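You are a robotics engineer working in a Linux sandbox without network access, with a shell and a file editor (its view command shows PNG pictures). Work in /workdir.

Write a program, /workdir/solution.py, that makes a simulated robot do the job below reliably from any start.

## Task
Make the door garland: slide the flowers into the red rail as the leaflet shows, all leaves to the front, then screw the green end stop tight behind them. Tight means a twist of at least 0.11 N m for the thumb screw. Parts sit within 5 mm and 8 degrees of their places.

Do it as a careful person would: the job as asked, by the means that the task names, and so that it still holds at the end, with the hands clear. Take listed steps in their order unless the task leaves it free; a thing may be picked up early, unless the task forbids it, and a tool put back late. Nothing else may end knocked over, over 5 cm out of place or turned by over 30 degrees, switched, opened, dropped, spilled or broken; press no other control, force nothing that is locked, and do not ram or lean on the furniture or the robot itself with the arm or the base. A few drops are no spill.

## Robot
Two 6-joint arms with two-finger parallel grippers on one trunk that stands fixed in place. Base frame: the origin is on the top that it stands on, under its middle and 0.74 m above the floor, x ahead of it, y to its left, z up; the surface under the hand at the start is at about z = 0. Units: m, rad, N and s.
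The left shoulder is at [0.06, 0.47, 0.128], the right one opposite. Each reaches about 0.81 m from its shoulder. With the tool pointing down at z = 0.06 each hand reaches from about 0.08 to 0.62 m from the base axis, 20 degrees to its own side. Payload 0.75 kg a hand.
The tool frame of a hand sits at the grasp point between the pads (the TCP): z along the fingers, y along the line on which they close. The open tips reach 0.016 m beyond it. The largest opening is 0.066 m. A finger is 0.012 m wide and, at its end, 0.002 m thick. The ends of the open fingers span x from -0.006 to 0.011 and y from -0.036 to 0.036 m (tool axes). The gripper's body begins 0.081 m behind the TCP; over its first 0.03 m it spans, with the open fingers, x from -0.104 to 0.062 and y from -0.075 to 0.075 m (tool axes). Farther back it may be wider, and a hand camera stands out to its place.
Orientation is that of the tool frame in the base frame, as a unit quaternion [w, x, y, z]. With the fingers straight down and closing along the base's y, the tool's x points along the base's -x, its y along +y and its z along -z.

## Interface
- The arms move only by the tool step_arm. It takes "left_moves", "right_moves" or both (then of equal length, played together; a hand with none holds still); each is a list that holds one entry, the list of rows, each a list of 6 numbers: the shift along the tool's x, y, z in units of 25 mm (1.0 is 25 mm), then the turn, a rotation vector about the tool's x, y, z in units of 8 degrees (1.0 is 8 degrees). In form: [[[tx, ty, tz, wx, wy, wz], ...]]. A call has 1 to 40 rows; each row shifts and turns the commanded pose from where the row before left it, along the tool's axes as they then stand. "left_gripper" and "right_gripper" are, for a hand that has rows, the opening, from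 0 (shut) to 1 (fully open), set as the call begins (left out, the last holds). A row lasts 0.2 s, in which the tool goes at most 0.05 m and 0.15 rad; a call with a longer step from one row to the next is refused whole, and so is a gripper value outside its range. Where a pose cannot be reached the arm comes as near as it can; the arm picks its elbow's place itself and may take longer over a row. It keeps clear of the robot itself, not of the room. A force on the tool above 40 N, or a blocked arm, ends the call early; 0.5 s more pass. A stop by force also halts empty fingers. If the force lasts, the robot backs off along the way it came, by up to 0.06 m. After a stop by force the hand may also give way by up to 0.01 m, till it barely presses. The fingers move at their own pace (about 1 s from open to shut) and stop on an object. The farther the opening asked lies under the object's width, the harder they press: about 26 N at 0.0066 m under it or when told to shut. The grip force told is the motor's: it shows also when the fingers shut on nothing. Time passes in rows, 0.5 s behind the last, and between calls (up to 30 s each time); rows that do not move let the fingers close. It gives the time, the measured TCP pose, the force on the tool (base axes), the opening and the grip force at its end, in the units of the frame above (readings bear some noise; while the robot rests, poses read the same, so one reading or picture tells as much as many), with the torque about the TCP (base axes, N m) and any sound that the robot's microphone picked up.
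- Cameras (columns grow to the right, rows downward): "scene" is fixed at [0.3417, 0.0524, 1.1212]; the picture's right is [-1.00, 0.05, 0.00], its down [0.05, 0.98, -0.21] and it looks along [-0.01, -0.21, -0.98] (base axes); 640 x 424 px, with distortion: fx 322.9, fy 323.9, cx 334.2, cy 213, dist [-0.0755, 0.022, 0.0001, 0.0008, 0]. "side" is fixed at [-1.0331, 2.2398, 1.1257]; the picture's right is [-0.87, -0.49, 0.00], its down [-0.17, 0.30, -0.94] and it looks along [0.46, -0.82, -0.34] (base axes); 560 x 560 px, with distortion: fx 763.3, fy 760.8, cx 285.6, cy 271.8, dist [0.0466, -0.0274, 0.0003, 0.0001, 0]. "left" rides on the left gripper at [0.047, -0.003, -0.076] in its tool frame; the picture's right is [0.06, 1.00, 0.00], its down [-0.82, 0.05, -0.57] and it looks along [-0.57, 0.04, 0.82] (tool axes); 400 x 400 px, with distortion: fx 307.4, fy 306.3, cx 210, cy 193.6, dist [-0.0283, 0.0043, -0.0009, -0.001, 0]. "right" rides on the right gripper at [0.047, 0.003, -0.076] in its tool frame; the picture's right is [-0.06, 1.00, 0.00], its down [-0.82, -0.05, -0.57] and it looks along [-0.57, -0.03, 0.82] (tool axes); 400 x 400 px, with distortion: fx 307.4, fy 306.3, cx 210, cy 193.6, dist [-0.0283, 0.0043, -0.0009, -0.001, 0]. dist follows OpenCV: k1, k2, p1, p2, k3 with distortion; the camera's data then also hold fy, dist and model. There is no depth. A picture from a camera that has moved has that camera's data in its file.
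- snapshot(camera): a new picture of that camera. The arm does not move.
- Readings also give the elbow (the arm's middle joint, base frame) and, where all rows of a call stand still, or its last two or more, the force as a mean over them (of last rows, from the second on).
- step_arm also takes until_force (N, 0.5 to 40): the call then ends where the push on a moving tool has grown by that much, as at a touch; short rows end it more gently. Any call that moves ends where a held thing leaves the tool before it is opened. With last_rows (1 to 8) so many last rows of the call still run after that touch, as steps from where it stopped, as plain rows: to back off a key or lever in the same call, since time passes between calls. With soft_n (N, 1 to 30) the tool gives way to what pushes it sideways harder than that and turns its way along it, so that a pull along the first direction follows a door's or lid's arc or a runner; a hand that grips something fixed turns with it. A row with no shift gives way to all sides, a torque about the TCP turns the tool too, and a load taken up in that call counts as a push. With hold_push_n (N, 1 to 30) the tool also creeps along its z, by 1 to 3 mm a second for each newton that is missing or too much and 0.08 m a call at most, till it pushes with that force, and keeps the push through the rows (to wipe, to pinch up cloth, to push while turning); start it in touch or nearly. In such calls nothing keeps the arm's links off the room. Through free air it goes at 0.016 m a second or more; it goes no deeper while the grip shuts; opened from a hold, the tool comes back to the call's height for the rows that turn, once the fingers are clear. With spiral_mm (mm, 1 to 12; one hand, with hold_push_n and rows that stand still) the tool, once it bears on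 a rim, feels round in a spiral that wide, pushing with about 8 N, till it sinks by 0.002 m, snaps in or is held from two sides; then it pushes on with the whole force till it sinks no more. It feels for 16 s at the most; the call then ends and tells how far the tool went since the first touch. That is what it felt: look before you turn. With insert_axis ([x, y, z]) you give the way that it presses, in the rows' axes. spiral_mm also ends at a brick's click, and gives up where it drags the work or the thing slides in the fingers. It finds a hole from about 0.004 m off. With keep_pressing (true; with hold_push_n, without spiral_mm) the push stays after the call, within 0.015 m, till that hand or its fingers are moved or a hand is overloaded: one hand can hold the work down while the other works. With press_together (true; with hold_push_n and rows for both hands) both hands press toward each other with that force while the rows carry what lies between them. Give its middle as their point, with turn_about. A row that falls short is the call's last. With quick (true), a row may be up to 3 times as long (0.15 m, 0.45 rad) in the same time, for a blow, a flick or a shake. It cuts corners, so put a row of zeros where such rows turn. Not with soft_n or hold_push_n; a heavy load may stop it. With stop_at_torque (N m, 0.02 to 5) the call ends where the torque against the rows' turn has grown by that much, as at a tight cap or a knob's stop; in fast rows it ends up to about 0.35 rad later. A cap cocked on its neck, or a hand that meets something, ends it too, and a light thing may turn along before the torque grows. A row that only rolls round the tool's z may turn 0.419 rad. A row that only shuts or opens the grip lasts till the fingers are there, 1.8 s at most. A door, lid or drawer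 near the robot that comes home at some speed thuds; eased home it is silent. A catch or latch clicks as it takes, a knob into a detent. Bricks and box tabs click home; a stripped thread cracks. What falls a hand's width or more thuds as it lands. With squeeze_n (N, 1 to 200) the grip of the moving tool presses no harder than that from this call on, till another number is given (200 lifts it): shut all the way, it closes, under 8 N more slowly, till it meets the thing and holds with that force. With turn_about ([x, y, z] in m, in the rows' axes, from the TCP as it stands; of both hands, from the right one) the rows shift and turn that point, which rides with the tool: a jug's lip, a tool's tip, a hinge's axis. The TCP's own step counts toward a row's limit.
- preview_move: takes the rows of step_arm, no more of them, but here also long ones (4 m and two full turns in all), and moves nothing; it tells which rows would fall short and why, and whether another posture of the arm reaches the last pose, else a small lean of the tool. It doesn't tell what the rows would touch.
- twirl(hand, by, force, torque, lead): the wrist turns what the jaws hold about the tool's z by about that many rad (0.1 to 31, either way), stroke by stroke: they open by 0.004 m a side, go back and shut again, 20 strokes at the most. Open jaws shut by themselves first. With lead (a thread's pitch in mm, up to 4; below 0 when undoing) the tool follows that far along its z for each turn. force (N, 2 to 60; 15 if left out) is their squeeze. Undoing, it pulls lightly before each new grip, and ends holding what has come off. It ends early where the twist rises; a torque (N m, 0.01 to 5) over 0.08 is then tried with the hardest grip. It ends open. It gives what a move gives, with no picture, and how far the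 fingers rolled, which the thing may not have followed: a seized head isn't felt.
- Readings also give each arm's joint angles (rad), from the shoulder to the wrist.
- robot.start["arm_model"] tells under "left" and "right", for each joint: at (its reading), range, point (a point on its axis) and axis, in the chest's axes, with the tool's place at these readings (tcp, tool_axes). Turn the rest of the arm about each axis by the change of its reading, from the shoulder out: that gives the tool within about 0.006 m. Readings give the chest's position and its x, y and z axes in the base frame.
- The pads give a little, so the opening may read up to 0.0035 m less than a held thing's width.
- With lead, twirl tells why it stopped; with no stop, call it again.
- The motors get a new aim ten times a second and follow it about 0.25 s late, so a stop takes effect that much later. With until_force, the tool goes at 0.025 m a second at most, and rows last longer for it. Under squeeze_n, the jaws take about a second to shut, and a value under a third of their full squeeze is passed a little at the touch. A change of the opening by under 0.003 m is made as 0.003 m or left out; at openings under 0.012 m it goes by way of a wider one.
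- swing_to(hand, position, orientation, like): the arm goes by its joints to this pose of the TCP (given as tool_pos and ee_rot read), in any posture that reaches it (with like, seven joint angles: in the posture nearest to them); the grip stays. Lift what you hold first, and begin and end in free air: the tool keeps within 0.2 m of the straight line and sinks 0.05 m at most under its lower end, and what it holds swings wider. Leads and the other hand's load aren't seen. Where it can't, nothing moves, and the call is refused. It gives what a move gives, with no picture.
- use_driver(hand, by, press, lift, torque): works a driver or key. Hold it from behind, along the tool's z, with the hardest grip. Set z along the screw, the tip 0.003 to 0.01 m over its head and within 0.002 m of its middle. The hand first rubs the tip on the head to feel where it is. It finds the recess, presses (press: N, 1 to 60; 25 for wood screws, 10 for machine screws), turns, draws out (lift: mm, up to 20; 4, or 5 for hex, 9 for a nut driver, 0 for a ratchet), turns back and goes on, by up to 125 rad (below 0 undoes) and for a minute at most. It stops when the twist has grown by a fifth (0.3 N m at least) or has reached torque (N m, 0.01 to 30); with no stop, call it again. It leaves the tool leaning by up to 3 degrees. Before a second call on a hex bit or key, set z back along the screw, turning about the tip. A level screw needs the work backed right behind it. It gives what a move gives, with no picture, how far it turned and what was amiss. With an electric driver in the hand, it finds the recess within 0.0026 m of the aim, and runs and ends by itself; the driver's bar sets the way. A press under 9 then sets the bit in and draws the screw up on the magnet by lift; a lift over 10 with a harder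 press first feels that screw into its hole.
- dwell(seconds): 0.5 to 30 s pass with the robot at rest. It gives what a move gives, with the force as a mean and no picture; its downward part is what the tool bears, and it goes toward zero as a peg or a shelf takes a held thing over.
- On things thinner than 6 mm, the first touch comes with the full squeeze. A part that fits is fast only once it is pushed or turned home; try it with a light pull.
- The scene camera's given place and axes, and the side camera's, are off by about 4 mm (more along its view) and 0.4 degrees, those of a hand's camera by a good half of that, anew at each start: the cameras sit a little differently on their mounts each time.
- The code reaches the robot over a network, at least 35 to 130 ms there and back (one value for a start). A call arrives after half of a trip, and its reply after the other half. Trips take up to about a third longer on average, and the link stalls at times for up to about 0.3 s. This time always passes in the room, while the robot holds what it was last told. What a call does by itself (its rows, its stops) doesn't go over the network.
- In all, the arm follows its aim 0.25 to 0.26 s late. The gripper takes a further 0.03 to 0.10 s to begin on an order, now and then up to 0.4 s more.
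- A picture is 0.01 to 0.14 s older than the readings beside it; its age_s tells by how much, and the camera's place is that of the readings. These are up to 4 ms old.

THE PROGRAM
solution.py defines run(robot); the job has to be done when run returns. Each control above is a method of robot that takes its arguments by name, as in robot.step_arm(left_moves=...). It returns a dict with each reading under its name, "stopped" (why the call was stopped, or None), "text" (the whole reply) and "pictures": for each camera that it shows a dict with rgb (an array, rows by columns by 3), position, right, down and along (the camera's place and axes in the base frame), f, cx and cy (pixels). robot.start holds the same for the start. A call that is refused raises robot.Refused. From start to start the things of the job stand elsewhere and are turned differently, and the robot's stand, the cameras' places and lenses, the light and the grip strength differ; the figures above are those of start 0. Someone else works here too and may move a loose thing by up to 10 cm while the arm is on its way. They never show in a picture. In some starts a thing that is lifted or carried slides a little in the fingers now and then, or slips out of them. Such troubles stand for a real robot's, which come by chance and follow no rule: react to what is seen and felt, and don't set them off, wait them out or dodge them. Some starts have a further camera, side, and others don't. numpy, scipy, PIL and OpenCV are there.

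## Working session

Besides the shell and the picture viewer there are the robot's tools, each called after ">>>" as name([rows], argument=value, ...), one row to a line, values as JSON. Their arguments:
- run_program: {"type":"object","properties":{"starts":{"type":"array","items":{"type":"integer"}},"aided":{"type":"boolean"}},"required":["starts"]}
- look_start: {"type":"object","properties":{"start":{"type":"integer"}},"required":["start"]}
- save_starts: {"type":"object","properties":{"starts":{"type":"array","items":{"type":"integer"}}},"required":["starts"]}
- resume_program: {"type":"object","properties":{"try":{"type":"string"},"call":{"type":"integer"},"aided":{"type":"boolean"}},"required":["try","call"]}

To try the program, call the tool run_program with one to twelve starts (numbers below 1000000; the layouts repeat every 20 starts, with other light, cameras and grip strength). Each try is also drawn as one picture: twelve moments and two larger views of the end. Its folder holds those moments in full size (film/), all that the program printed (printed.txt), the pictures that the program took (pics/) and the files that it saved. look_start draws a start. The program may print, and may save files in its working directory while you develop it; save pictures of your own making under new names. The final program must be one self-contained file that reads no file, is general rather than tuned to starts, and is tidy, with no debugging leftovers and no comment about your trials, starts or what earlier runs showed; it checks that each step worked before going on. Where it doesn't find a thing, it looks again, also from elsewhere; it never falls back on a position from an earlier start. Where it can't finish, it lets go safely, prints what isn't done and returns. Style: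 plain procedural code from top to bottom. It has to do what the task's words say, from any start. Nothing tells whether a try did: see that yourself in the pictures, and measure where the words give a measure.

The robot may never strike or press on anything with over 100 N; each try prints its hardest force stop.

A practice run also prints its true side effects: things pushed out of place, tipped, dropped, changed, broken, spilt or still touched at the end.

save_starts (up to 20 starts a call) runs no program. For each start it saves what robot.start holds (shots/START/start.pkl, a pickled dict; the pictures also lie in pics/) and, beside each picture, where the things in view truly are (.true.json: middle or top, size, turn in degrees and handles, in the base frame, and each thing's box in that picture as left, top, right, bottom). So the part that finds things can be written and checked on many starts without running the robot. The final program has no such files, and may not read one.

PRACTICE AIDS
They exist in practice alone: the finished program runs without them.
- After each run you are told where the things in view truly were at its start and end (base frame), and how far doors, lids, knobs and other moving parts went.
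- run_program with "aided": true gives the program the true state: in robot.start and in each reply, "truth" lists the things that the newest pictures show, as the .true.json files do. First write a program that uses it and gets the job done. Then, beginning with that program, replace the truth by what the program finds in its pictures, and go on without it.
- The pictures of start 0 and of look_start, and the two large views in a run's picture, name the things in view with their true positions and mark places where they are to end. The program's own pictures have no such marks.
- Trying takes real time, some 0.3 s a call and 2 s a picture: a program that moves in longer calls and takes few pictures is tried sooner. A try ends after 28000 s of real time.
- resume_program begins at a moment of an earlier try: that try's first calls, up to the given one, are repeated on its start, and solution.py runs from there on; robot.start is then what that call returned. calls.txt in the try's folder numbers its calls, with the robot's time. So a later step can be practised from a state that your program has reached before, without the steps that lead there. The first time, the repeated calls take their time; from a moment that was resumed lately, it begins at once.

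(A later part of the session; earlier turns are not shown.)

```bash
cd /workdir && cat src/45_room.py src/50_find.py
```

```text
# ---------------------------------------------------------------- keeping clear

def wire(parts, spacing):
    """Points along the edges of some parts."""
    points = []
    for corners in (piece["points"] for piece in parts):
        faces = ConvexHull(corners).simplices
        for a, b in np.unique(np.sort(np.vstack([faces[:, :2], faces[:, 1:], faces[:, ::2]])), axis=0):
            points.append(np.linspace(corners[a], corners[b], 2 + int(np.linalg.norm(corners[b] - corners[a]) / spacing)))
    points = np.vstack(points)
    return points[np.unique(np.round(points / (0.5 * spacing)), axis=0, return_index=True)[1]]


def solid(parts, spacing):
    """A model for judging distances: its edges as points, and planes that touch each part from all sides."""
    ways = np.array([unit(np.subtract(way, 1)) for way in np.ndindex(3, 3, 3) if way != (1, 1, 1)])
    parts = [{**piece, "bounds": np.vstack([piece["planes"], np.column_stack([ways, -(piece["points"] @ ways.T).max(0)])])}
             for piece in parts]
    return {"parts": parts, "wire": wire(parts, spacing)}


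def distance_to(parts, points):
    """How near some points come to a model (negative inside it), up to 0.03 m."""
    least = 0.03
    for piece in parts:
        near = points[((points - piece["middle"]) ** 2).sum(1) < (piece["radius"] + 0.03) ** 2]
        if len(near):
            least = min(least, (near @ piece["bounds"][:, :3].T + piece["bounds"][:, 3]).max(1).min())
    return least


def gap_between(a, pose_a, b, pose_b):
    a_in_b = inverse(pose_b) @ pose_a
    return min(distance_to(b["parts"], apply(a_in_b, a["wire"])), distance_to(a["parts"], apply(inverse(a_in_b), b["wire"])))


TENT = solid([part(WHITE, [(x, y, z) for y in (-210, 210) for x, z in ((-97, 0), (97, 0), (0, 265))])], 0.015)
WIDE_TENT = [part(WHITE, [(x, y, z) for y in (-217, 217) for x, z in ((-104, 0), (104, 0), (0, 280))])]
KINDS = {kind: {**solid(parts, 0.006), "name": name, "middle": np.array([0, 0, middle * MM])} for kind, name, parts, middle in (
    (ORANGE, "orange marigold", slider_parts(ORANGE), 22), (YELLOW, "yellow marigold", slider_parts(YELLOW), 22),
    (ROSE, "rose", slider_parts(ROSE), 23), (GOLD, "thumb screw", screw_parts(), 35),
    (GREEN, "end stop", stop_parts(), 10), (WHITE, "jasmine", slider_parts(WHITE), 19))}
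BODY = solid([prism(DARK, oblong((-104, 64), (-75, 75)), -135, -81), prism(DARK, oblong((25, 66), (-25, 25)), -90, -70),
              prism(DARK, oblong((-45, 45), (-45, 45)), -240, -135)], 0.02)
MAST = solid([turned(DARK, [(52, 0), (52, 45)]), turned(DARK, [(28, 45), (28, 250)])], 0.02)
PLINTH = solid([turned(DARK, [(111, 0), (111, 76)]), turned(DARK, [(55, 76), (55, 140)])], 0.05)
POST_SHAPE = solid(post_parts()[1:2], 0.004)


@functools.cache
def fingers_at(millimetres):
    return solid(finger_parts(millimetres * MM), 0.004)


def height_over(points):
    """How near some points come to the table, the board, the rail or other people's things."""
    cells = np.clip(np.round((points[:, :2] - FIELD_CORNER) / FIELD_CELL).astype(int), 0, FIELD_SIZE - 1)
    return (points[:, 2] - np.maximum(ground(points), S["clutter"][cells[:, 1], cells[:, 0]])).min()


def room_from_furniture(pose):
    """The open hand's distance from the leaflet, the camera's mast and the arms' own plinths."""
    points = apply(pose, np.vstack([BODY["wire"], fingers_at(66)["wire"]]))
    return min(gap_between(BODY, pose, TENT, S["leaflet"]), gap_between(fingers_at(66), pose, TENT, S["leaflet"]),
               gap_between(BODY, pose, MAST, np.eye(4)) + 0.005,
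               *(distance_to(PLINTH["parts"], points - shoulder(hand) * [1, 1, 0]) for hand in HANDS))


def room_from_things(shape, pose, things):
    middle = pose[:3, 3]
    shapes = [(KINDS[thing["kind"]], thing["pose"]) for thing in things if math.dist(thing["pose"][:3, 3], middle) < 0.26]
    return min(gap_between(shape, pose, other, place) for other, place in shapes + [(POST_SHAPE, S["board"])])


def room_for_hand(pose, width, things):
    """The hand's room at a pose, up to 0.008 m. It counts the less, the farther from the finger tips it is."""
    fingers = fingers_at(round(width / MM))
    body = apply(pose, BODY["wire"])
    room = min(0.008, height_over(apply(pose, fingers["wire"])), height_over(body) / 2 - 0.001)
    if room > 0:
        room = min(room, room_from_furniture(pose) / 3 - 0.001, room_from_things(fingers, pose, things))
    if room > 0 and body[:, 2].min() < 0.085:
        room = min(room, room_from_things(BODY, pose, things) / 2)
    return room


FIELD_CORNER, FIELD_CELL, FIELD_SIZE = np.array([0.0, -0.65]), 0.005, np.array([140, 240])


# ---------------------------------------------------------------- finding the board, the leaflet and the loose things

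ORDER = [ORANGE, WHITE, YELLOW, WHITE, ROSE, WHITE, YELLOW, WHITE, ORANGE]  # as the leaflet shows
STEPS = ORDER + [GREEN, GOLD]
BOARD_TOP, RAIL_FLOOR, STOP_HEIGHT = 0.012, 0.006, 0.015
FOOT_LENGTH, LAST_PLACE = 0.038, 0.345


def find_board(view):
    """The rail's frame from the fixed camera, or None."""
    blue = cv2.morphologyEx((view["paints"][BLUE] > 0.9).astype(np.uint8), cv2.MORPH_OPEN, np.ones((3, 3)))
    points = on_level(view, np.argwhere(blue)[:, ::-1], BOARD_TOP)[:, :2]
    points = points[(np.abs(points - [0.35, 0.0]) < [0.3, 0.5]).all(1)]
    if len(points) < 2000:
        return None
    middle, sides, angle = cv2.minAreaRect(points.astype(np.float32))
    fits = []
    for half_turns in (0, 1):
        yaw = (angle + 90 * (sides[0] > sides[1]) + 180 * half_turns) * DEG
        guess = frame([*middle, BOARD_TOP], turn(yaw * Z)) @ frame(-BOARD_PARTS[0]["middle"] * [1, 1, 0])
        fits.append(fit([view], BOARD_PARTS[:2], guess, [0.02, 0.02, 1e-5, 1e-5, 1e-5, 0.05], reaches=(6, 4, 3))[:2])
    view["free"] = np.ones(blue.shape, bool)
    pose, found = max(fits, key=lambda entry: overlap([view], RAIL_PARTS, entry[0])[0])
    return pose if found > 0.5 else None


def find_leaflet(view):
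    """The leaflet's frame from the fixed camera: where there is paper just inside its front's border and none outside."""
    paper = cv2.morphologyEx((view["paints"][WHITE] > 0.5).astype(np.float32), cv2.MORPH_CLOSE, np.ones((5, 5)))
    paper = cv2.GaussianBlur(paper, (0, 0), 1)
    along, up = np.linspace(-0.19, 0.19, 16), np.linspace(0.01, 0.11, 8)
    inside = [(-0.09, y, 0.02) for y in along] + [(-0.097 + 0.366 * z, y, z) for y in (-0.2, 0.2) for z in up]
    outside = [(-0.106, y, 0.0) for y in along] + [(-0.1 + 0.366 * z, y, z) for y in (-0.222, 0.222) for z in up]
    places = np.array([(x, y, 0) for x in np.arange(0.48, 0.72, 0.005) for y in np.arange(-0.2, 0.2, 0.005)])

    def contrast(yaw):
        within, beyond = (sample(paper, seen_at(view, places[:, None] + points @ turn(yaw * Z).T)).mean(1)
                          for points in (np.array(inside), np.array(outside)))
        return (within - beyond).max(), frame(places[(within - beyond).argmax()], turn(yaw * Z))

    pose = max((contrast(yaw) for yaw in np.arange(-20, 21, 2) * DEG), key=lambda entry: entry[0])[1]
    return fit([view], TENT["parts"], pose, [0.005, 0.005, 1e-5, 1e-5, 1e-5, 0.03], reaches=(3, 2, 2))[0]


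def ground(points, slope=0.01):
    """The height of what lies under some points: table, board or rail. Steps are eased over slope millimetres."""
    x, y, _ = apply(inverse(S["board"]), points).T / MM

    def within(left, right, near, far):
        return np.clip(np.minimum(np.minimum(x - left, right - x), np.minimum(y - near, far - y)) / slope, 0, 1)

    return (BOARD_TOP * within(-94.8, 165.2, -196, 464) + 0.012 * within(-15, 15, -21, 369)
            - 0.006 * within(-12, 12, -21, 25))


def set_down(kind, pose):
    points = apply(pose, KINDS[kind]["wire"])
    return shifted(pose, (ground(points, 7) - points[:, 2]).max() * Z)


def mask_out(view, parts, pose):
    paints, window = drawn(view, [{**piece, "paint": 0} for piece in parts], pose)
    view["free"][window] &= paints == ANY


def free_pixels(view, known):
    """Marks the pixels that are not taken up by the fingers, the leaflet or things already known."""
    if "open" not in view:
        columns, rows = np.meshgrid(np.arange(0.5, view["size"][0], 2), np.arange(0.5, view["size"][1], 2))
        rays = rays_of(view, np.column_stack([columns.ravel(), rows.ravel()]))
        blocked = hidden(view, rays, np.inf, [(WIDE_TENT, inverse(view["pose"]) @ S["leaflet"])])
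        view["open"] = ~blocked.reshape(rows.shape).repeat(2, 0).repeat(2, 1)
    view["free"] = view["open"].copy()
    for thing in known:
        mask_out(view, KINDS[thing["kind"]]["parts"], thing["pose"])


def share_map(views, paint, points, radius):
    """How much of a paint the pictures show around each point, and how many of them show the point at all."""
    total, count = np.zeros(points.shape[:-1]), np.zeros(points.shape[:-1])
    for view in views:
        seen = apply(inverse(view["pose"]), points)
        pixels = pixels_of(view, seen)
        inside = ((pixels > 0) & (pixels < view["size"] - 1)).all(-1) & (seen[..., 2] > 0.03)
        weight = inside * sample(view["free"].astype(np.float32), pixels) / (0.1 + (seen ** 2).sum(-1))
        total += weight * sample(view["paints"][paint] ** 2, pixels)
        count += weight
    total, count = (cv2.GaussianBlur(values, (0, 0), radius) for values in (total, count))
    return total / (count + 1.0), count


def spots_of(views, kind, middle, half):
    """Places within a rectangle where a kind's main colour shows, the clearest first."""
    xs, ys = (np.arange(m - h, m + h, 0.003) for m, h in zip(middle, half))
    points = np.stack([*np.meshgrid(xs, ys), np.zeros((len(ys), len(xs)))], -1)
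    points[..., 2] = ground(points.reshape(-1, 3)).reshape(points.shape[:2]) + 0.016
    share = share_map(views, kind, points, 2.2)[0]
    share -= 0.7 * cv2.GaussianBlur(share, (0, 0), 12)
    peaks = np.argwhere((share == cv2.dilate(share, np.ones((11, 11)))) & (share > 0.12))
    spots = [points[row, column] for row, column in sorted(peaks, key=lambda peak: -share[tuple(peak)])]
    if kind == GOLD:
        on_lips = [abs(x) < 0.022 and 0.01 < y < 0.38 for x, y, _ in (apply(inverse(S["board"]), spot) for spot in spots)]
        return [spot for spot, lips in zip(spots, on_lips) if not lips]
    return spots


def best_views(views, spot, count=3):
    def worth(view):
        pixels = seen_at(view, spot + 0.02 * np.array([X, -X, Y, -Y, 0 * X, 2 * X, -2 * X, 2 * Y, -2 * Y]))
        pixels = pixels[((pixels > 0) & (pixels < view["size"] - 1)).all(1)].astype(int)
        return view["free"][pixels[:, 1], pixels[:, 0]].sum() ** 2 / np.linalg.norm(spot - view["pose"][:3, 3])
    return [view for view in sorted(views, key=worth, reverse=True)[:count] if worth(view) > 20]


def match(views, parts, pose):
    """How well a pose explains the pictures, from -1 to 1, and the area that it explains."""
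    gain, area = overlap(views, parts, pose)
    return gain / (area + 60), gain


def sharpen(views, kind, pose, others=(), reaches=(6, 4, 3, 3)):
    """Fits a thing's edges. One that stands nearly upright on a flat is taken to stand just so."""
    parts, middle = KINDS[kind]["parts"], KINDS[kind]["middle"]
    lean = 0.03 if kind == GREEN else 0.1
    pose, found, _ = fit(views, parts, pose, [0.004, 0.004, 0.002, lean, lean, 0.1], middle, reaches, 3, others)
    if angle_between(pose[:3, 2], Z) < 8 * DEG and kind != GOLD:
        upright = frame(pose[:3, 3], turn(shortest_turn(pose[:3, 2], Z)) @ pose[:3, :3])
        heights = ground(apply(upright, parts[0]["points"] * 0.8))
        if heights.max() == np.median(heights) and abs(heights.max() - pose[2, 3]) < 0.004:
            upright, as_found, _ = fit(views, parts, at_height(upright, heights.max()),
                                       [0.002, 0.002, 0.0002, 0.002, 0.002, 0.1], np.zeros(3), (4, 3, 3), 3, others)
            if as_found > found - 0.1:
                return upright, as_found
    return pose, found


def judged(views, kind, pose, others=()):
    """A thing with its pose fitted, and how well that explains the pictures."""
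    pose, found = sharpen(views, kind, pose, others)
    quality, gain = match(views, KINDS[kind]["parts"], pose)
    return {"kind": kind, "pose": pose, "gain": gain, "quality": min(quality, found + 0.1)}


def thing_at(views, kind, spot):
    """The thing of this kind that best explains the pictures near a spot."""
    parts, middle = KINDS[kind]["parts"], KINDS[kind]["middle"]

    def best_of(tilts, ways, spread, rounds):
        groups = [[turn(yaw * DEG * Z) @ turn(tilt * DEG * X) @ turn(way * DEG * Z) for yaw in range(0, 360, 15)]
                  for tilt in tilts for way in ways]
        groups = [[set_down(kind, frame(spot - axes @ middle, axes)) for axes in group] for group in groups]
        spreads = np.array([0.003, 0.003, 0, spread, spread, 0.15])
        return judged(views, kind, search(views, parts, groups, spreads, middle, rounds, lambda pose: set_down(kind, pose)))

    thing = best_of([90 if kind == GOLD else 0], [0], 0, 6)
    if thing["quality"] < 0.75:
        ways = (0,) if kind == GOLD else (0, 90) if kind in (WHITE, GREEN) else (0, 90, 180, 270)
        tipped = best_of((22, 75, 105, 140, 175), ways, 0.12, 9)
        if tipped["gain"] > 1.05 * thing["gain"]:
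            return tipped
    return thing


def next_place():
    """How far along the rail the next flower belongs."""
    return LAST_PLACE - FOOT_LENGTH * len(S["fixed"])


def flower_in_rail(views, kind, start):
    """A flower in the rail beyond start, known by what shows of it over the lips; or None."""
    crown = KINDS[kind]["parts"][2:]
    for view in views:
        free_pixels(view, S["fixed"])
    pose = max((S["rail"] @ frame([0, y, RAIL_FLOOR]) for y in np.arange(start, next_place() + 0.006, 0.002)),
               key=lambda pose: overlap(views, crown, pose)[0])
    pose, found, _ = fit(views, crown, pose, [0.001, 0.003, 0.0005, 0.01, 0.01, 0.03], reaches=(4, 3, 3), spacing=3)
    quality, gain = match(views, crown, pose)
    LOG('inrail', q=quality, gain=gain, found=found, at=(inverse(S["rail"]) @ pose)[:3, 3], end=next_place())
    return {"kind": kind, "pose": pose} if quality > 0.5 and gain > 170 and found > 0.35 else None


def is_under_lips(thing):
    pose = inverse(S["rail"]) @ thing["pose"]
    x, y, z = pose[:3, 3]
    return thing["kind"] in ORDER and abs(x) < 0.005 and 0.012 < y < 0.37 and z < RAIL_FLOOR + 0.004 and tilt_of(pose) < 20 * DEG


def standing_screw(views):
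    """The screw, if it stands in its holder or in the end stop; else None."""
    places = [S["board"] @ frame(np.array([*POST, 4.3]) * MM)]
    if len(S["fixed"]) > len(ORDER):
        places.append(S["rail"] @ frame((RAIL_FLOOR - 0.0015) * Z))
    for pose in places:
        gain, area = overlap(best_views(views, apply(pose, 0.04 * Z)), KINDS[GOLD]["parts"][3:], pose)
        LOG('standing', gain=gain, area=area)
        if gain > 0.3 * area + 60:
            return {"kind": GOLD, "pose": pose}
    return None


def find_things(views, wanted, known, middle=(0.36, -0.07), half=(0.28, 0.48)):
    """Looks for things of the wanted kinds (a list, with repeats) that are not yet known."""
    things = []
    for kind in KINDS:
        for view in views:
            free_pixels(view, known + things)
        screw = kind == GOLD and kind in wanted and standing_screw(views)
        if screw:
            things.append(screw)
            continue
        tried, likely = [], []
        while sum(thing["quality"] > 0.65 and thing["gain"] > 1300 for thing in likely) < wanted.count(kind) > len(tried) - 4:
            spots = [spot for spot in spots_of(views, kind, middle, half)
                     if all(np.linalg.norm(spot - other) > 0.02 for other in tried)]
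            if not spots:
                break
            tried.append(spots[0])
            near = best_views(views, spots[0])
            thing = thing_at(near, kind, spots[0]) if near else {"quality": 0, "gain": 0}
            if thing["quality"] > 0.45 and thing["gain"] > 200:
                likely.append(thing)
                for view in views:
                    mask_out(view, KINDS[kind]["parts"], thing["pose"])
        things += sorted(likely, key=lambda thing: -thing["quality"] * thing["gain"])[:wanted.count(kind)]
    return things


def map_clutter(views):
    """Takes whatever is neither bare table, board nor a known thing for a heap up to 0.07 m high."""
    xs, ys = (corner + FIELD_CELL * np.arange(size) for corner, size in zip(FIELD_CORNER, FIELD_SIZE))
    points = np.stack([*np.meshgrid(xs, ys), np.zeros((len(ys), len(xs)))], -1)
    for view in views:
        free_pixels(view, S["loose"] + S["fixed"])
    share, count = share_map(views, WOOD, points, 1.5)
    heap = ((share < 0.4) & (count > 1)).astype(np.uint8)
    on_board = (ground(points.reshape(-1, 3)) > 0).reshape(heap.shape).astype(np.uint8)
    heap[cv2.dilate(on_board, np.ones((7, 7))) > 0] = 0
    for thing in S["loose"]:
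        for x, y in (apply(thing["pose"], KINDS[thing["kind"]]["wire"])[:, :2] - FIELD_CORNER) / FIELD_CELL:
            cv2.circle(heap, (round(x), round(y)), 2, 0, -1)
    heap = cv2.morphologyEx(heap, cv2.MORPH_OPEN, np.ones((5, 5)))
    S["clutter"] = np.minimum(0.07, 0.9 * FIELD_CELL * cv2.distanceTransform(heap, cv2.DIST_L2, 3))


def is_gone(view, thing):
    """Whether a picture shows bare table or board where a thing should be."""
    middle = apply(thing["pose"], KINDS[thing["kind"]]["middle"])
    seen = apply(inverse(view["pose"]), middle + 0.004 * np.array([X, -X, Y, -Y, 0 * X]))
    pixels = pixels_of(view, seen)
    if (seen[:, 2] < 0.03).any() or (pixels < 8).any() or (pixels > view["size"] - 9).any():
        return False
    return sample(view["paints"][WOOD if ground(middle[None])[0] == 0 else BLUE], pixels[None]).min() > 0.9
```

```bash
cd /workdir && cat src/60_plan.py src/70_handle.py
```

```text
# ---------------------------------------------------------------- planning grasps and places

PAD, TIP = 0.003, 0.0161  # the pads' middle along the tool's x, and the finger tips along its z
PITCH_RANGE = (-50 * DEG, 38 * DEG)
SCREW_PITCHES = (-56 * DEG, -29 * DEG)  # at these the camera sees the tip past the knob
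HOVER = 0.045
ALL_ROUND = range(0, 360, 15)


def grips_of(kind):
    """Where a kind can be taken: the part, the height on its axis, the width there, how far the tips
    reach past it (all in millimetres), the ways that the camera may face, and what speaks against it."""
    if kind == GOLD:
        return [(3, 40.2, 24.4, 4.5, ALL_ROUND, 0), (1, 19.2, 13.8, 3, ALL_ROUND, 2), (0, 8, 4.4, 3, ALL_ROUND, 3)]
    if kind == GREEN:
        return [(0, 12, 19.8, 4, (90, 270), 0), (0, 12, 38, 4, (0, 180), 2)]
    head = (4, 23.5, 28.5, 6, ALL_ROUND, 0) if kind == WHITE else (4, 22, 31, 6, ALL_ROUND, 0)
    return [head, (0, 1.6, 38, 4, (0, 180), 2), (0, 1.6, 20, 4, (90, 270), 2)]


@functools.cache
def grasps_of(kind):
    """All the ways to take a kind, as poses of the tool in the thing's frame."""
    grasps = []
    for number, height, width, depth, ways, cost in grips_of(kind):
        rest = [piece for k, piece in enumerate(KINDS[kind]["parts"]) if k != number and not (kind == GOLD and k > 3)]
        rest = solid(rest, 0.005)
        for way in ways:
            for pitch in range(-175, 181, 5):
                pose = frame([0, 0, height * MM], down(way * DEG, pitch * DEG)) @ frame([-PAD, 0, depth * MM - TIP])
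                askew = 0 if kind == GOLD else 2.5 * abs(math.cos(way * DEG))
                grasps.append({"pose": pose, "width": width * MM, "rest": rest, "pitch": pitch * DEG, "cost": cost,
                               "askew": askew, "soft": number == 4 and kind != WHITE})
    return grasps


def fits_the_thing(grasp):
    """Whether the fingers, shut or open, and the hand miss the thing's other parts."""
    if "fits" not in grasp:
        shut, wide = (fingers_at(round(grasp["width"] / MM) + more) for more in (0, 16))
        grasp["fits"] = all(gap_between(shape, backed(grasp["pose"], back), grasp["rest"], np.eye(4)) > least
                            for shape, back, least in ((shut, 0, 0.001), (wide, 0, 0.001), (wide, 0.012, 0.001), (BODY, 0, 0.005)))
    return grasp["fits"]


def others_than(thing):
    return [other for other in S["loose"] + S["fixed"] if other is not thing]


def lean_cost(pose):
    return (angle_between(pose[:3, 2], -Z) / (35 * DEG)) ** 2


def visit(hand, pose, width, things):
    """What it costs to have the hand at a pose round a thing of this width, and how wide it can open there."""
    stations = [pose, backed(pose, 0.015), backed(pose, HOVER)]
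    if not all(can_reach(hand, station) for station in stations + [at_height(pose, 0.125), at_height(stations[2], 0.125)]):
        return math.inf, width
    best = math.inf, width
    for spare, cost in ((0.02, 0), (0.012, 1), (0.007, 3)):
        if cost < best[0]:
            room = 0.008
            for station in stations:
                room = min(room, room_for_hand(station, width + spare, things)) if room > 0 else room
            if room > 0:
                best = min(best, (cost + 4 * max(0.0, 1 - room / 0.006), width + spare))
    return best


def cheapest(options, cost_of, most=math.inf):
    """The best of (least cost, option) pairs. cost_of gives an option's further cost and a result."""
    best = most, None
    for least, option in sorted(options, key=lambda entry: entry[0]):
        if least >= best[0] - 0.3:
            break
        more, result = cost_of(option)
        if least + more < best[0]:
            best = least + more, result
    return best


def times_tried(pose):
    """How often the hand has gone for a grasp much like this one, so that what fails is not done over and over."""
    return sum(math.dist(other[:3, 3], pose[:3, 3]) < 0.02 and np.sum(other[:3, :3] * pose[:3, :3]) > 2.8 for other in S["tried"])


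def usable_grasps(thing):
    """The grasps that come from above and close nearly level, with the tool's pose and a first cost."""
    for grasp in grasps_of(thing["kind"]):
        pose = thing["pose"] @ grasp["pose"]
        if pose[2, 2] < -0.55 and abs(pose[2, 1]) < 0.45:
            yield grasp, pose, grasp["cost"] + lean_cost(pose) + 3 * abs(pose[2, 1]) + 3 * times_tried(pose)


def plan_delivery(thing, goals):
    """The best way for the right hand to take a thing straight to one of some poses: its cost and the plan."""
    things = others_than(thing)

    def take_cost(option):
        grasp, pose = option
        if not can_reach("right", pose) or not fits_the_thing(grasp):
            return math.inf, None
        cost, width = visit("right", pose, grasp["width"], things)
        if cost == math.inf:
            return cost, None
        more, goal = cheapest([(0, goal) for goal in goals],
                              lambda goal: (visit("right", goal @ grasp["pose"], grasp["width"], things)[0], goal))
        return cost + more, {"hand": "right", "thing": thing, "grasp": grasp, "width": width, "goal": goal}

    low, high = SCREW_PITCHES if thing["kind"] == GOLD else (-26 * DEG, 26 * DEG)
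    return cheapest([(cost + grasp["askew"] + lean_cost(grasp["pose"]), (grasp, pose)) for grasp, pose, cost in usable_grasps(thing)
                     if low < grasp["pitch"] < high and not grasp["cost"]], take_cost, 12 if thing["kind"] == GOLD else 6)


def in_lane(kind, pose, margin=0.0):
    """Whether a thing is in the way of the flowers, their leaves or the finger that slides them along."""
    x, y, z = apply(inverse(S["board"]) @ pose, KINDS[kind]["wire"]).T
    along = (y > -0.035 - margin) & (y < 0.365 - 0.038 * len(S["fixed"]) + margin)
    return (along & (x < 0.021 + margin) & (x > np.where(z > 0.0135, -0.088, -0.018) - margin)).any()


def put_pitch(kind, hold):
    """The tool's pitch that sets a held thing down best: upright, or a screw on its side; and the tilt that is left."""
    upright = math.atan2(hold[0, 2], -hold[2, 2])
    wanted = upright - math.copysign(math.pi / 2, upright) if kind == GOLD else upright
    pitch = float(np.clip(wanted, *PITCH_RANGE))
    return pitch, abs(wanted - pitch)


def free_spots(thing, hand):
    """Level places with room around them, and what speaks against each."""
    taken = np.vstack([apply(other["pose"], KINDS[other["kind"]]["wire"][::3]) for other in others_than(thing)]
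                      + [apply(S["board"], POST_SHAPE["wire"])])
    ring = 0.026 * np.array([X, Y, -X, -Y, X + Y, X - Y, Y - X, -X - Y])
    spots = []
    for x in np.arange(0.13, 0.48, 0.015):
        for y in np.arange(-0.42, 0.3, 0.015):
            spot = np.array([x, y, 0.0])
            heights = ground(spot + ring)
            spot[2] = heights[0]
            nearest = np.linalg.norm(taken[:, :2] - spot[:2], axis=1).min()
            spans = [math.dist(spot[:2], shoulder(side)[:2]) for side in (hand, "right")]
            if np.ptp(heights) == 0 and spot[2] <= BOARD_TOP and nearest > 0.035 and 0.25 < spans[0] < 0.585:
                cost = (5 * math.dist(spot, thing["pose"][:3, 3]) + 60 * max(0, 0.07 - nearest)
                        + sum(min(6, 30 * max(0, span - 0.5)) for span in spans) + 4 * (spans[1] > 0.58))
                spots.append((cost, spot))
    return spots


def plan_put_down(hand, thing, hold, width, spots):
    """Where to set a held thing down out of the way, so that the right hand can take it from there: cost and pose."""
    kind, things = thing["kind"], others_than(thing)
    pitch = put_pitch(kind, hold)[0]

    def cost_at(option):
        spot, yaw = option
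        axes = down(yaw, pitch) @ hold[:3, :3]
        if kind != GOLD and angle_between(axes[:, 2], Z) < 10 * DEG:
            axes = turn(shortest_turn(axes[:, 2], Z)) @ axes
        goal = frame(spot - axes @ KINDS[kind]["middle"] + 0.02 * Z, axes)
        if not can_reach(hand, goal @ inverse(hold)):
            return math.inf, None
        goal = set_down(kind, goal)
        points = apply(goal, KINDS[kind]["wire"])
        if (in_lane(kind, goal, 0.012) or abs(points[:, 2].min() - spot[2]) > 0.0005 or height_over(points) < -0.001
                or gap_between(KINDS[kind], goal, TENT, S["leaflet"]) < 0.025 or gap_between(KINDS[kind], goal, MAST, np.eye(4)) < 0.025):
            return math.inf, None
        room = room_from_things(KINDS[kind], goal, things)
        if room < 0.012:
            return math.inf, None
        cost = visit(hand, goal @ inverse(hold), width, things)[0] + 100 * (0.03 - room)
        if cost < math.inf and kind == GOLD:
            regrasp = frame(apply(goal, [0, 0, 0.04]), down(heading(goal[:3, 2]), 38 * DEG)) @ frame([-PAD, 0, -0.012])
            cost += min(8, visit("right", regrasp, 0.025, things)[0])
        elif cost < math.inf and tilt_of(goal) < 25 * DEG:
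            regrasps = [frame(spot + 0.032 * Z, down(heading(goal[:3, 0]) + way * DEG)) for way in (90, -90)]
            cost += min(4, *(visit("right", pose, 0.031, things)[0] for pose in regrasps))
        return cost, goal

    yaw_now = heading(-(thing["pose"] @ inverse(hold))[:3, 0])
    return cheapest([(cost + 0.002 * abs(swing), (spot, yaw_now + swing * DEG)) for cost, spot in spots
                     for swing in range(-180, 180, 30)], cost_at, 25)


def plan_relay(thing):
    """The best way for either hand to stand a thing up, as far as one step can, at a better place."""
    things = others_than(thing)
    spots = {hand: free_spots(thing, hand) for hand in HANDS}

    def take_cost(option):
        hand, grasp, pose = option
        if not can_reach(hand, pose) or not fits_the_thing(grasp):
            return math.inf, None
        cost, width = visit(hand, pose, grasp["width"], things)
        return cost, {"hand": hand, "thing": thing, "grasp": grasp, "width": width}

    options = []
    for grasp, pose, cost in usable_grasps(thing):
        pitch, left = put_pitch(thing["kind"], inverse(grasp["pose"]))
        cost += 0.3 * grasp["askew"] + (pitch / (35 * DEG)) ** 2 + left / (6 * DEG)
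        options += [(cost + 2 * (hand == "left"), (hand, grasp, pose)) for hand in HANDS]
    for _ in range(6):
        plan = cheapest(options, take_cost)[1]
        if not plan:
            return None
        hand, grasp = plan["hand"], plan["grasp"]
        plan["goal"] = plan_put_down(hand, thing, inverse(grasp["pose"]), grasp["width"], spots[hand])[1]
        if plan["goal"] is not None:
            return plan
        options = [entry for entry in options if entry[1][0] != hand or abs(entry[1][1]["pitch"] - grasp["pitch"]) > 0.1]
    return None


# ---------------------------------------------------------------- travelling, taking and setting down

TRAVEL_HEIGHT = 0.075
SOFT_GRIP, FIRM_GRIP = 3, 20
PARK = {hand: frame([0.2, 0.36 * SIDE[hand], 0.26], down(-0.5 * SIDE[hand], 0.2)) for hand in HANDS}
WAYPOINTS = {hand: [frame([0.27, 0.22 * SIDE[hand], 0.13], down(yaw * DEG * SIDE[hand])) for yaw in (-50, 40, -140)] for hand in HANDS}

# Places to look from: x, y, z, and the camera's yaw and pitch in degrees.
LOOKOUTS = {
    "right": [(.20, -.28, .26, 20, 15), (.33, -.40, .26, -10, 15), (.45, -.38, .29, 150, 30), (.42, -.22, .29, 170, 35),
              (.40, -.07, .29, 180, 35), (.17, -.05, .27, 180, 25), (.16, -.17, .24, 90, 5), (.29, -.17, .20, 100, 10)],
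    "left": [(.20, .27, .26, -20, 15), (.45, .29, .29, -160, 30), (.41, .12, .29, -175, 35), (.17, .10, .27, -180, 25),
             (.30, .20, .20, -100, 10)]}


class Setback(Exception):
    """A step did not work out; the things have to be looked at afresh."""


def expect(condition, trouble):
    if not condition:
        raise Setback(trouble)


def go(hand, poses, speed):
    stopped = move(hand, poses, speed)
    expect(not stopped, f"the {hand} arm was stopped: {stopped}")


def lifted(pose):
    """A pose raised till the hand and its load pass over everything that lies about."""
    points = [fingers_at(66)["wire"], BODY["wire"]]
    if S["held"]:
        points.append(apply(S["held"]["hold"], KINDS[S["held"]["kind"]]["wire"]))
    return shifted(pose, max(0.0, TRAVEL_HEIGHT - apply(pose, np.vstack(points))[:, 2].min()) * Z)


def route(hand, pose, speed):
    """A way to a pose that the arm can follow clear of the leaflet and the mast, or None."""
    start, end = lifted(tool(hand)), lifted(pose)
    ways = [[]] + [[via] for via in WAYPOINTS[hand]]
    ways += [[frame(WAYPOINTS[hand][0][:3, 3], start[:3, :3]), frame(WAYPOINTS[hand][0][:3, 3], end[:3, :3])]]
    ways += [[first, second] for first in WAYPOINTS[hand] for second in WAYPOINTS[hand] if first is not second]
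    least = min(0.015, room_from_furniture(start) - 0.002, room_from_furniture(end) - 0.002)
    for vias in ways:
        stops = [start, *vias, end]
        path = [lifted(step) for a, b in zip(stops, stops[1:]) for step in straight_path(hand, a, b, 0.9 * speed)]
        if all(can_reach(hand, step, -0.02) and room_from_furniture(step) > least for step in path):
            return [start, *path, pose]
    return None


def travel(hand, pose):
    other = HANDS[hand == "left"]
    if math.dist(tool(other)[:3, 3], PARK[other][:3, 3]) > 0.05:
        go(other, route(other, PARK[other], 0.22) or [lifted(tool(other)), PARK[other]], 0.22)
    speed = 0.14 if S["held"] else 0.22
    path = route(hand, pose, speed)
    expect(path, f"the {hand} hand has no way to its place")
    go(hand, path, speed)


def arrive(hand, pose, way, point=(0, 0, 0), within=0.0006):
    """Goes the last bit to a pose along a direction, in steps that keep the joints turning the same way."""
    go(hand, [shifted(pose, -0.016 * way)], 0.08)
    settle(hand, shifted(pose, -0.012 * way), point, 0.001, 3, way)
    go(hand, [shifted(pose, -0.003 * way)], 0.05)
    return settle(hand, pose, point, within)


def survey():
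    """Looks the table over with both hands and finds all the things that are not yet in their places."""
    wanted = STEPS[len(S["fixed"]):]
    S["loose"], views = [], []
    aside = min(S["surveys"], 1) * turn(2.4 * S["surveys"] * Z) @ X  # each further survey looks from other places
    for hand in ("left", "right"):
        set_grip(hand, FULL_OPENING, rest=0)
        for x, y, z, yaw, pitch in LOOKOUTS[hand]:
            pose = frame([x, y, z] + 0.03 * aside, down((yaw + 20 * aside[1]) * DEG, pitch * DEG))
            if room_from_furniture(pose) > 0.015 and can_reach(hand, pose):
                travel(hand, pose)
                views.append((hand, read_joints(hand), look(hand)))
    for hand, q, view in views:
        view["pose"] = camera_at(hand, q, S["errors"][hand])
    views = [view for _, _, view in views]
    sliding = wanted[0] in ORDER and flower_in_rail(views, wanted[0], 0.014)
    things = [sliding] if sliding and is_under_lips(sliding) else []
    things += find_things(views, wanted[len(things):], S["fixed"] + things)
    S["loose"] = things
    map_clutter(views)
    S["stale"], S["surveys"] = False, S["surveys"] + 1


def check_places(view, skip=None):
    gone = [thing for thing in S["loose"] if thing is not skip and is_gone(view, thing)]
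    expect(not gone, "a thing is no longer where it was")


def look_closely(hand, thing):
    """Finds a thing anew near its last place, from several sides."""
    middle = apply(thing["pose"], KINDS[thing["kind"]]["middle"])
    yaw, views = heading(middle - shoulder(hand)), []
    set_grip(hand, FULL_OPENING, rest=0)
    for swing, pitch in ((0, -15), (70, 0), (-70, 0), (180, 25), (0, -35), (120, 15), (-120, 15)):
        axes = down(yaw + swing * DEG, pitch * DEG)
        pose = frame(middle - 0.085 * axes[:, 2] + 0.02 * axes[:, 0], axes)
        if len(views) < 3 and can_reach(hand, lifted(pose)) and room_from_furniture(lifted(pose)) > 0.015:
            travel(hand, lifted(pose))
            views.append(look(hand))
    found = find_things(views, [thing["kind"]], others_than(thing), middle[:2], (0.045, 0.045)) if views else []
    expect(found, f"the {KINDS[thing['kind']]['name']} is not where it was")
    thing.update(found[0])


def recognise(view, thing):
    """Corrects a thing's pose by a picture; tells whether the picture shows it about where it was."""
    others = others_than(thing) + load_in(view)
    free_pixels(view, others)
    seen = judged([view], thing["kind"], thing["pose"], placed_models(others))
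    change = step_between(thing["pose"], seen["pose"], KINDS[thing["kind"]]["middle"])
    if seen["quality"] < 0.55 or np.linalg.norm(change[:3]) > 0.006 or np.linalg.norm(change[3:]) > 12 * DEG:
        return False
    thing.update(seen)
    return True


def take(plan):
    """Picks a thing up. Tells whether it did; if not, the thing lay otherwise than the plan took it to."""
    hand, thing, grasp = plan["hand"], plan["thing"], plan["grasp"]
    S["tried"].append(thing["pose"] @ grasp["pose"])
    set_grip(hand, FULL_OPENING, rest=0)
    travel(hand, backed(thing["pose"] @ grasp["pose"], HOVER))
    view = look(hand)
    check_places(view)
    if not recognise(view, thing):
        look_closely(hand, thing)
        return False
    pose = thing["pose"] @ grasp["pose"]
    set_grip(hand, plan["width"], rest=0)
    arrive(hand, pose, pose[:3, 2], (PAD, 0, TIP))
    set_grip(hand, 0, rest=8, squeeze_n=FIRM_GRIP if thing["kind"] in (GREEN, GOLD) else SOFT_GRIP)
    expect(0.72 * grasp["width"] < opening(hand) < grasp["width"] + 0.005, f"the fingers missed the {KINDS[thing['kind']]['name']}")
    hold = inverse(tool(hand)) @ thing["pose"]
    hold[1, 3] = inverse(grasp["pose"])[1, 3]
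    S["loose"] = [other for other in S["loose"] if other is not thing]
    S["held"] = {"kind": thing["kind"], "thing": thing, "hold": hold, "hand": hand, "width": grasp["width"], "soft": grasp["soft"]}
    go(hand, [shifted(tool(hand), 0.02 * Z)], 0.05)
    return True


def look_at_load(hand):
    """Takes a picture and measures how the thing now sits in the fingers."""
    held = S["held"]
    name, parts = KINDS[held["kind"]]["name"], KINDS[held["kind"]]["parts"]
    expect(opening(hand) > 0.5 * held["width"], f"the {name} slipped out of the fingers")
    if held["soft"]:
        parts = squashed(parts, held["hold"][1, :3], min(1.0, opening(hand) / 0.0325))
    view = look(hand)
    free_pixels(view, [])
    centre = apply(inverse(held["hold"]), [PAD, 0, TIP - 0.005])
    axes = np.kron(np.eye(2), view["tool"][:3, :3])
    firmness = axes @ np.diag(np.array([0.003, 0.0007, 0.002, 0.04, 0.08, 0.06]) ** -2.0) @ axes.T

    def refined(guess):
        pose, found, _ = fit([view], parts, guess, firmness, centre, (8, 5, 3, 3), 3)
        return min(match([view], parts, pose)[0] + 0.1, found), pose

    before = view["tool"] @ held["hold"]
    quality, pose = refined(before)
    if quality < 0.7:
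        slides = [nudged(before, axes @ [x * MM, 0, z * MM, 0, swing * DEG, 0], centre)
                  for x in (-6, -3, 0, 3, 6) for z in (-3, 0, 3, 6, 9) for swing in range(-60, 61, 10)]
        slides.sort(key=lambda pose: -overlap([view], parts, pose)[0])
        other = max(map(refined, slides[:3]), key=lambda entry: entry[0])
        if other[0] > quality + 0.1:
            quality, pose = other
    LOG('load', q=quality, change=np.round(step_between(held["hold"], inverse(view["tool"]) @ pose, centre) * [1e3, 1e3, 1e3, 57, 57, 57], 1))
    expect(quality > 0.4, f"the {name} is not to be seen in the fingers")
    held["hold"] = inverse(view["tool"]) @ pose
    return view


def let_go(hand):
    """Opens round the held thing, draws back and looks at it."""
    held = S["held"]
    thing, pose = held["thing"], tool(hand)
    thing["pose"] = pose @ held["hold"]
    width = visit(hand, pose, held["width"], others_than(thing))[1]
    set_grip(hand, max(width, held["width"] + 0.007), rest=4)
    S["held"] = None
    S["loose"].append(thing)
    go(hand, [backed(pose, 0.025)], 0.06)
    set_grip(hand, FULL_OPENING, rest=0)
    go(hand, [backed(pose, HOVER)], 0.06)
    view = look(hand)
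    if not recognise(view, thing):
        look_closely(hand, thing)
    return view


def put_down(hand, goal=None):
    """Sets the held thing down at a pose on the table, or wherever there is room for it."""
    held = S["held"]
    thing = held["thing"]
    if goal is not None:
        pose = goal @ inverse(held["hold"])
        travel(hand, shifted(pose, 0.025 * Z))
        check_places(look_at_load(hand))
        moved = pose @ held["hold"]
        if angle_between(moved[:3, 2], goal[:3, 2]) > 10 * DEG:
            goal = None
        elif tilt_of(goal) > DEG:
            goal = set_down(thing["kind"], moved)
    if goal is None:
        goal = plan_put_down(hand, thing, held["hold"], held["width"], free_spots(thing, hand))[1]
        expect(goal is not None, "there is no room to set a thing down")
        travel(hand, shifted(goal @ inverse(held["hold"]), 0.025 * Z))
    arrive(hand, shifted(goal @ inverse(held["hold"]), 0.001 * Z), -Z, held["hold"][:3, 3], 0.001)
    let_go(hand)


def relay(thing):
    plan = plan_relay(thing)
    expect(plan, f"no hand can take the {KINDS[thing['kind']]['name']}")
    if take(plan):
        put_down(plan["hand"], plan["goal"])


def recover():
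    """Sets down what is held, where there is room or else where it came from, and draws both hands up."""
    held = S["held"]
    for goal in (None, held["thing"]["pose"]) if held else ():
        if S["held"] and opening(held["hand"]) > 0.5 * held["width"]:
            with contextlib.suppress(Setback):
                put_down(held["hand"], goal)
    S["held"], S["stale"] = None, True
    for hand in HANDS:
        if tool(hand)[2, 3] < 0.15:
            set_grip(hand, min(FULL_OPENING, opening(hand) + 0.012), rest=3)
            move(hand, [backed(tool(hand), 0.025), lifted(backed(tool(hand), 0.025))], 0.06)
```

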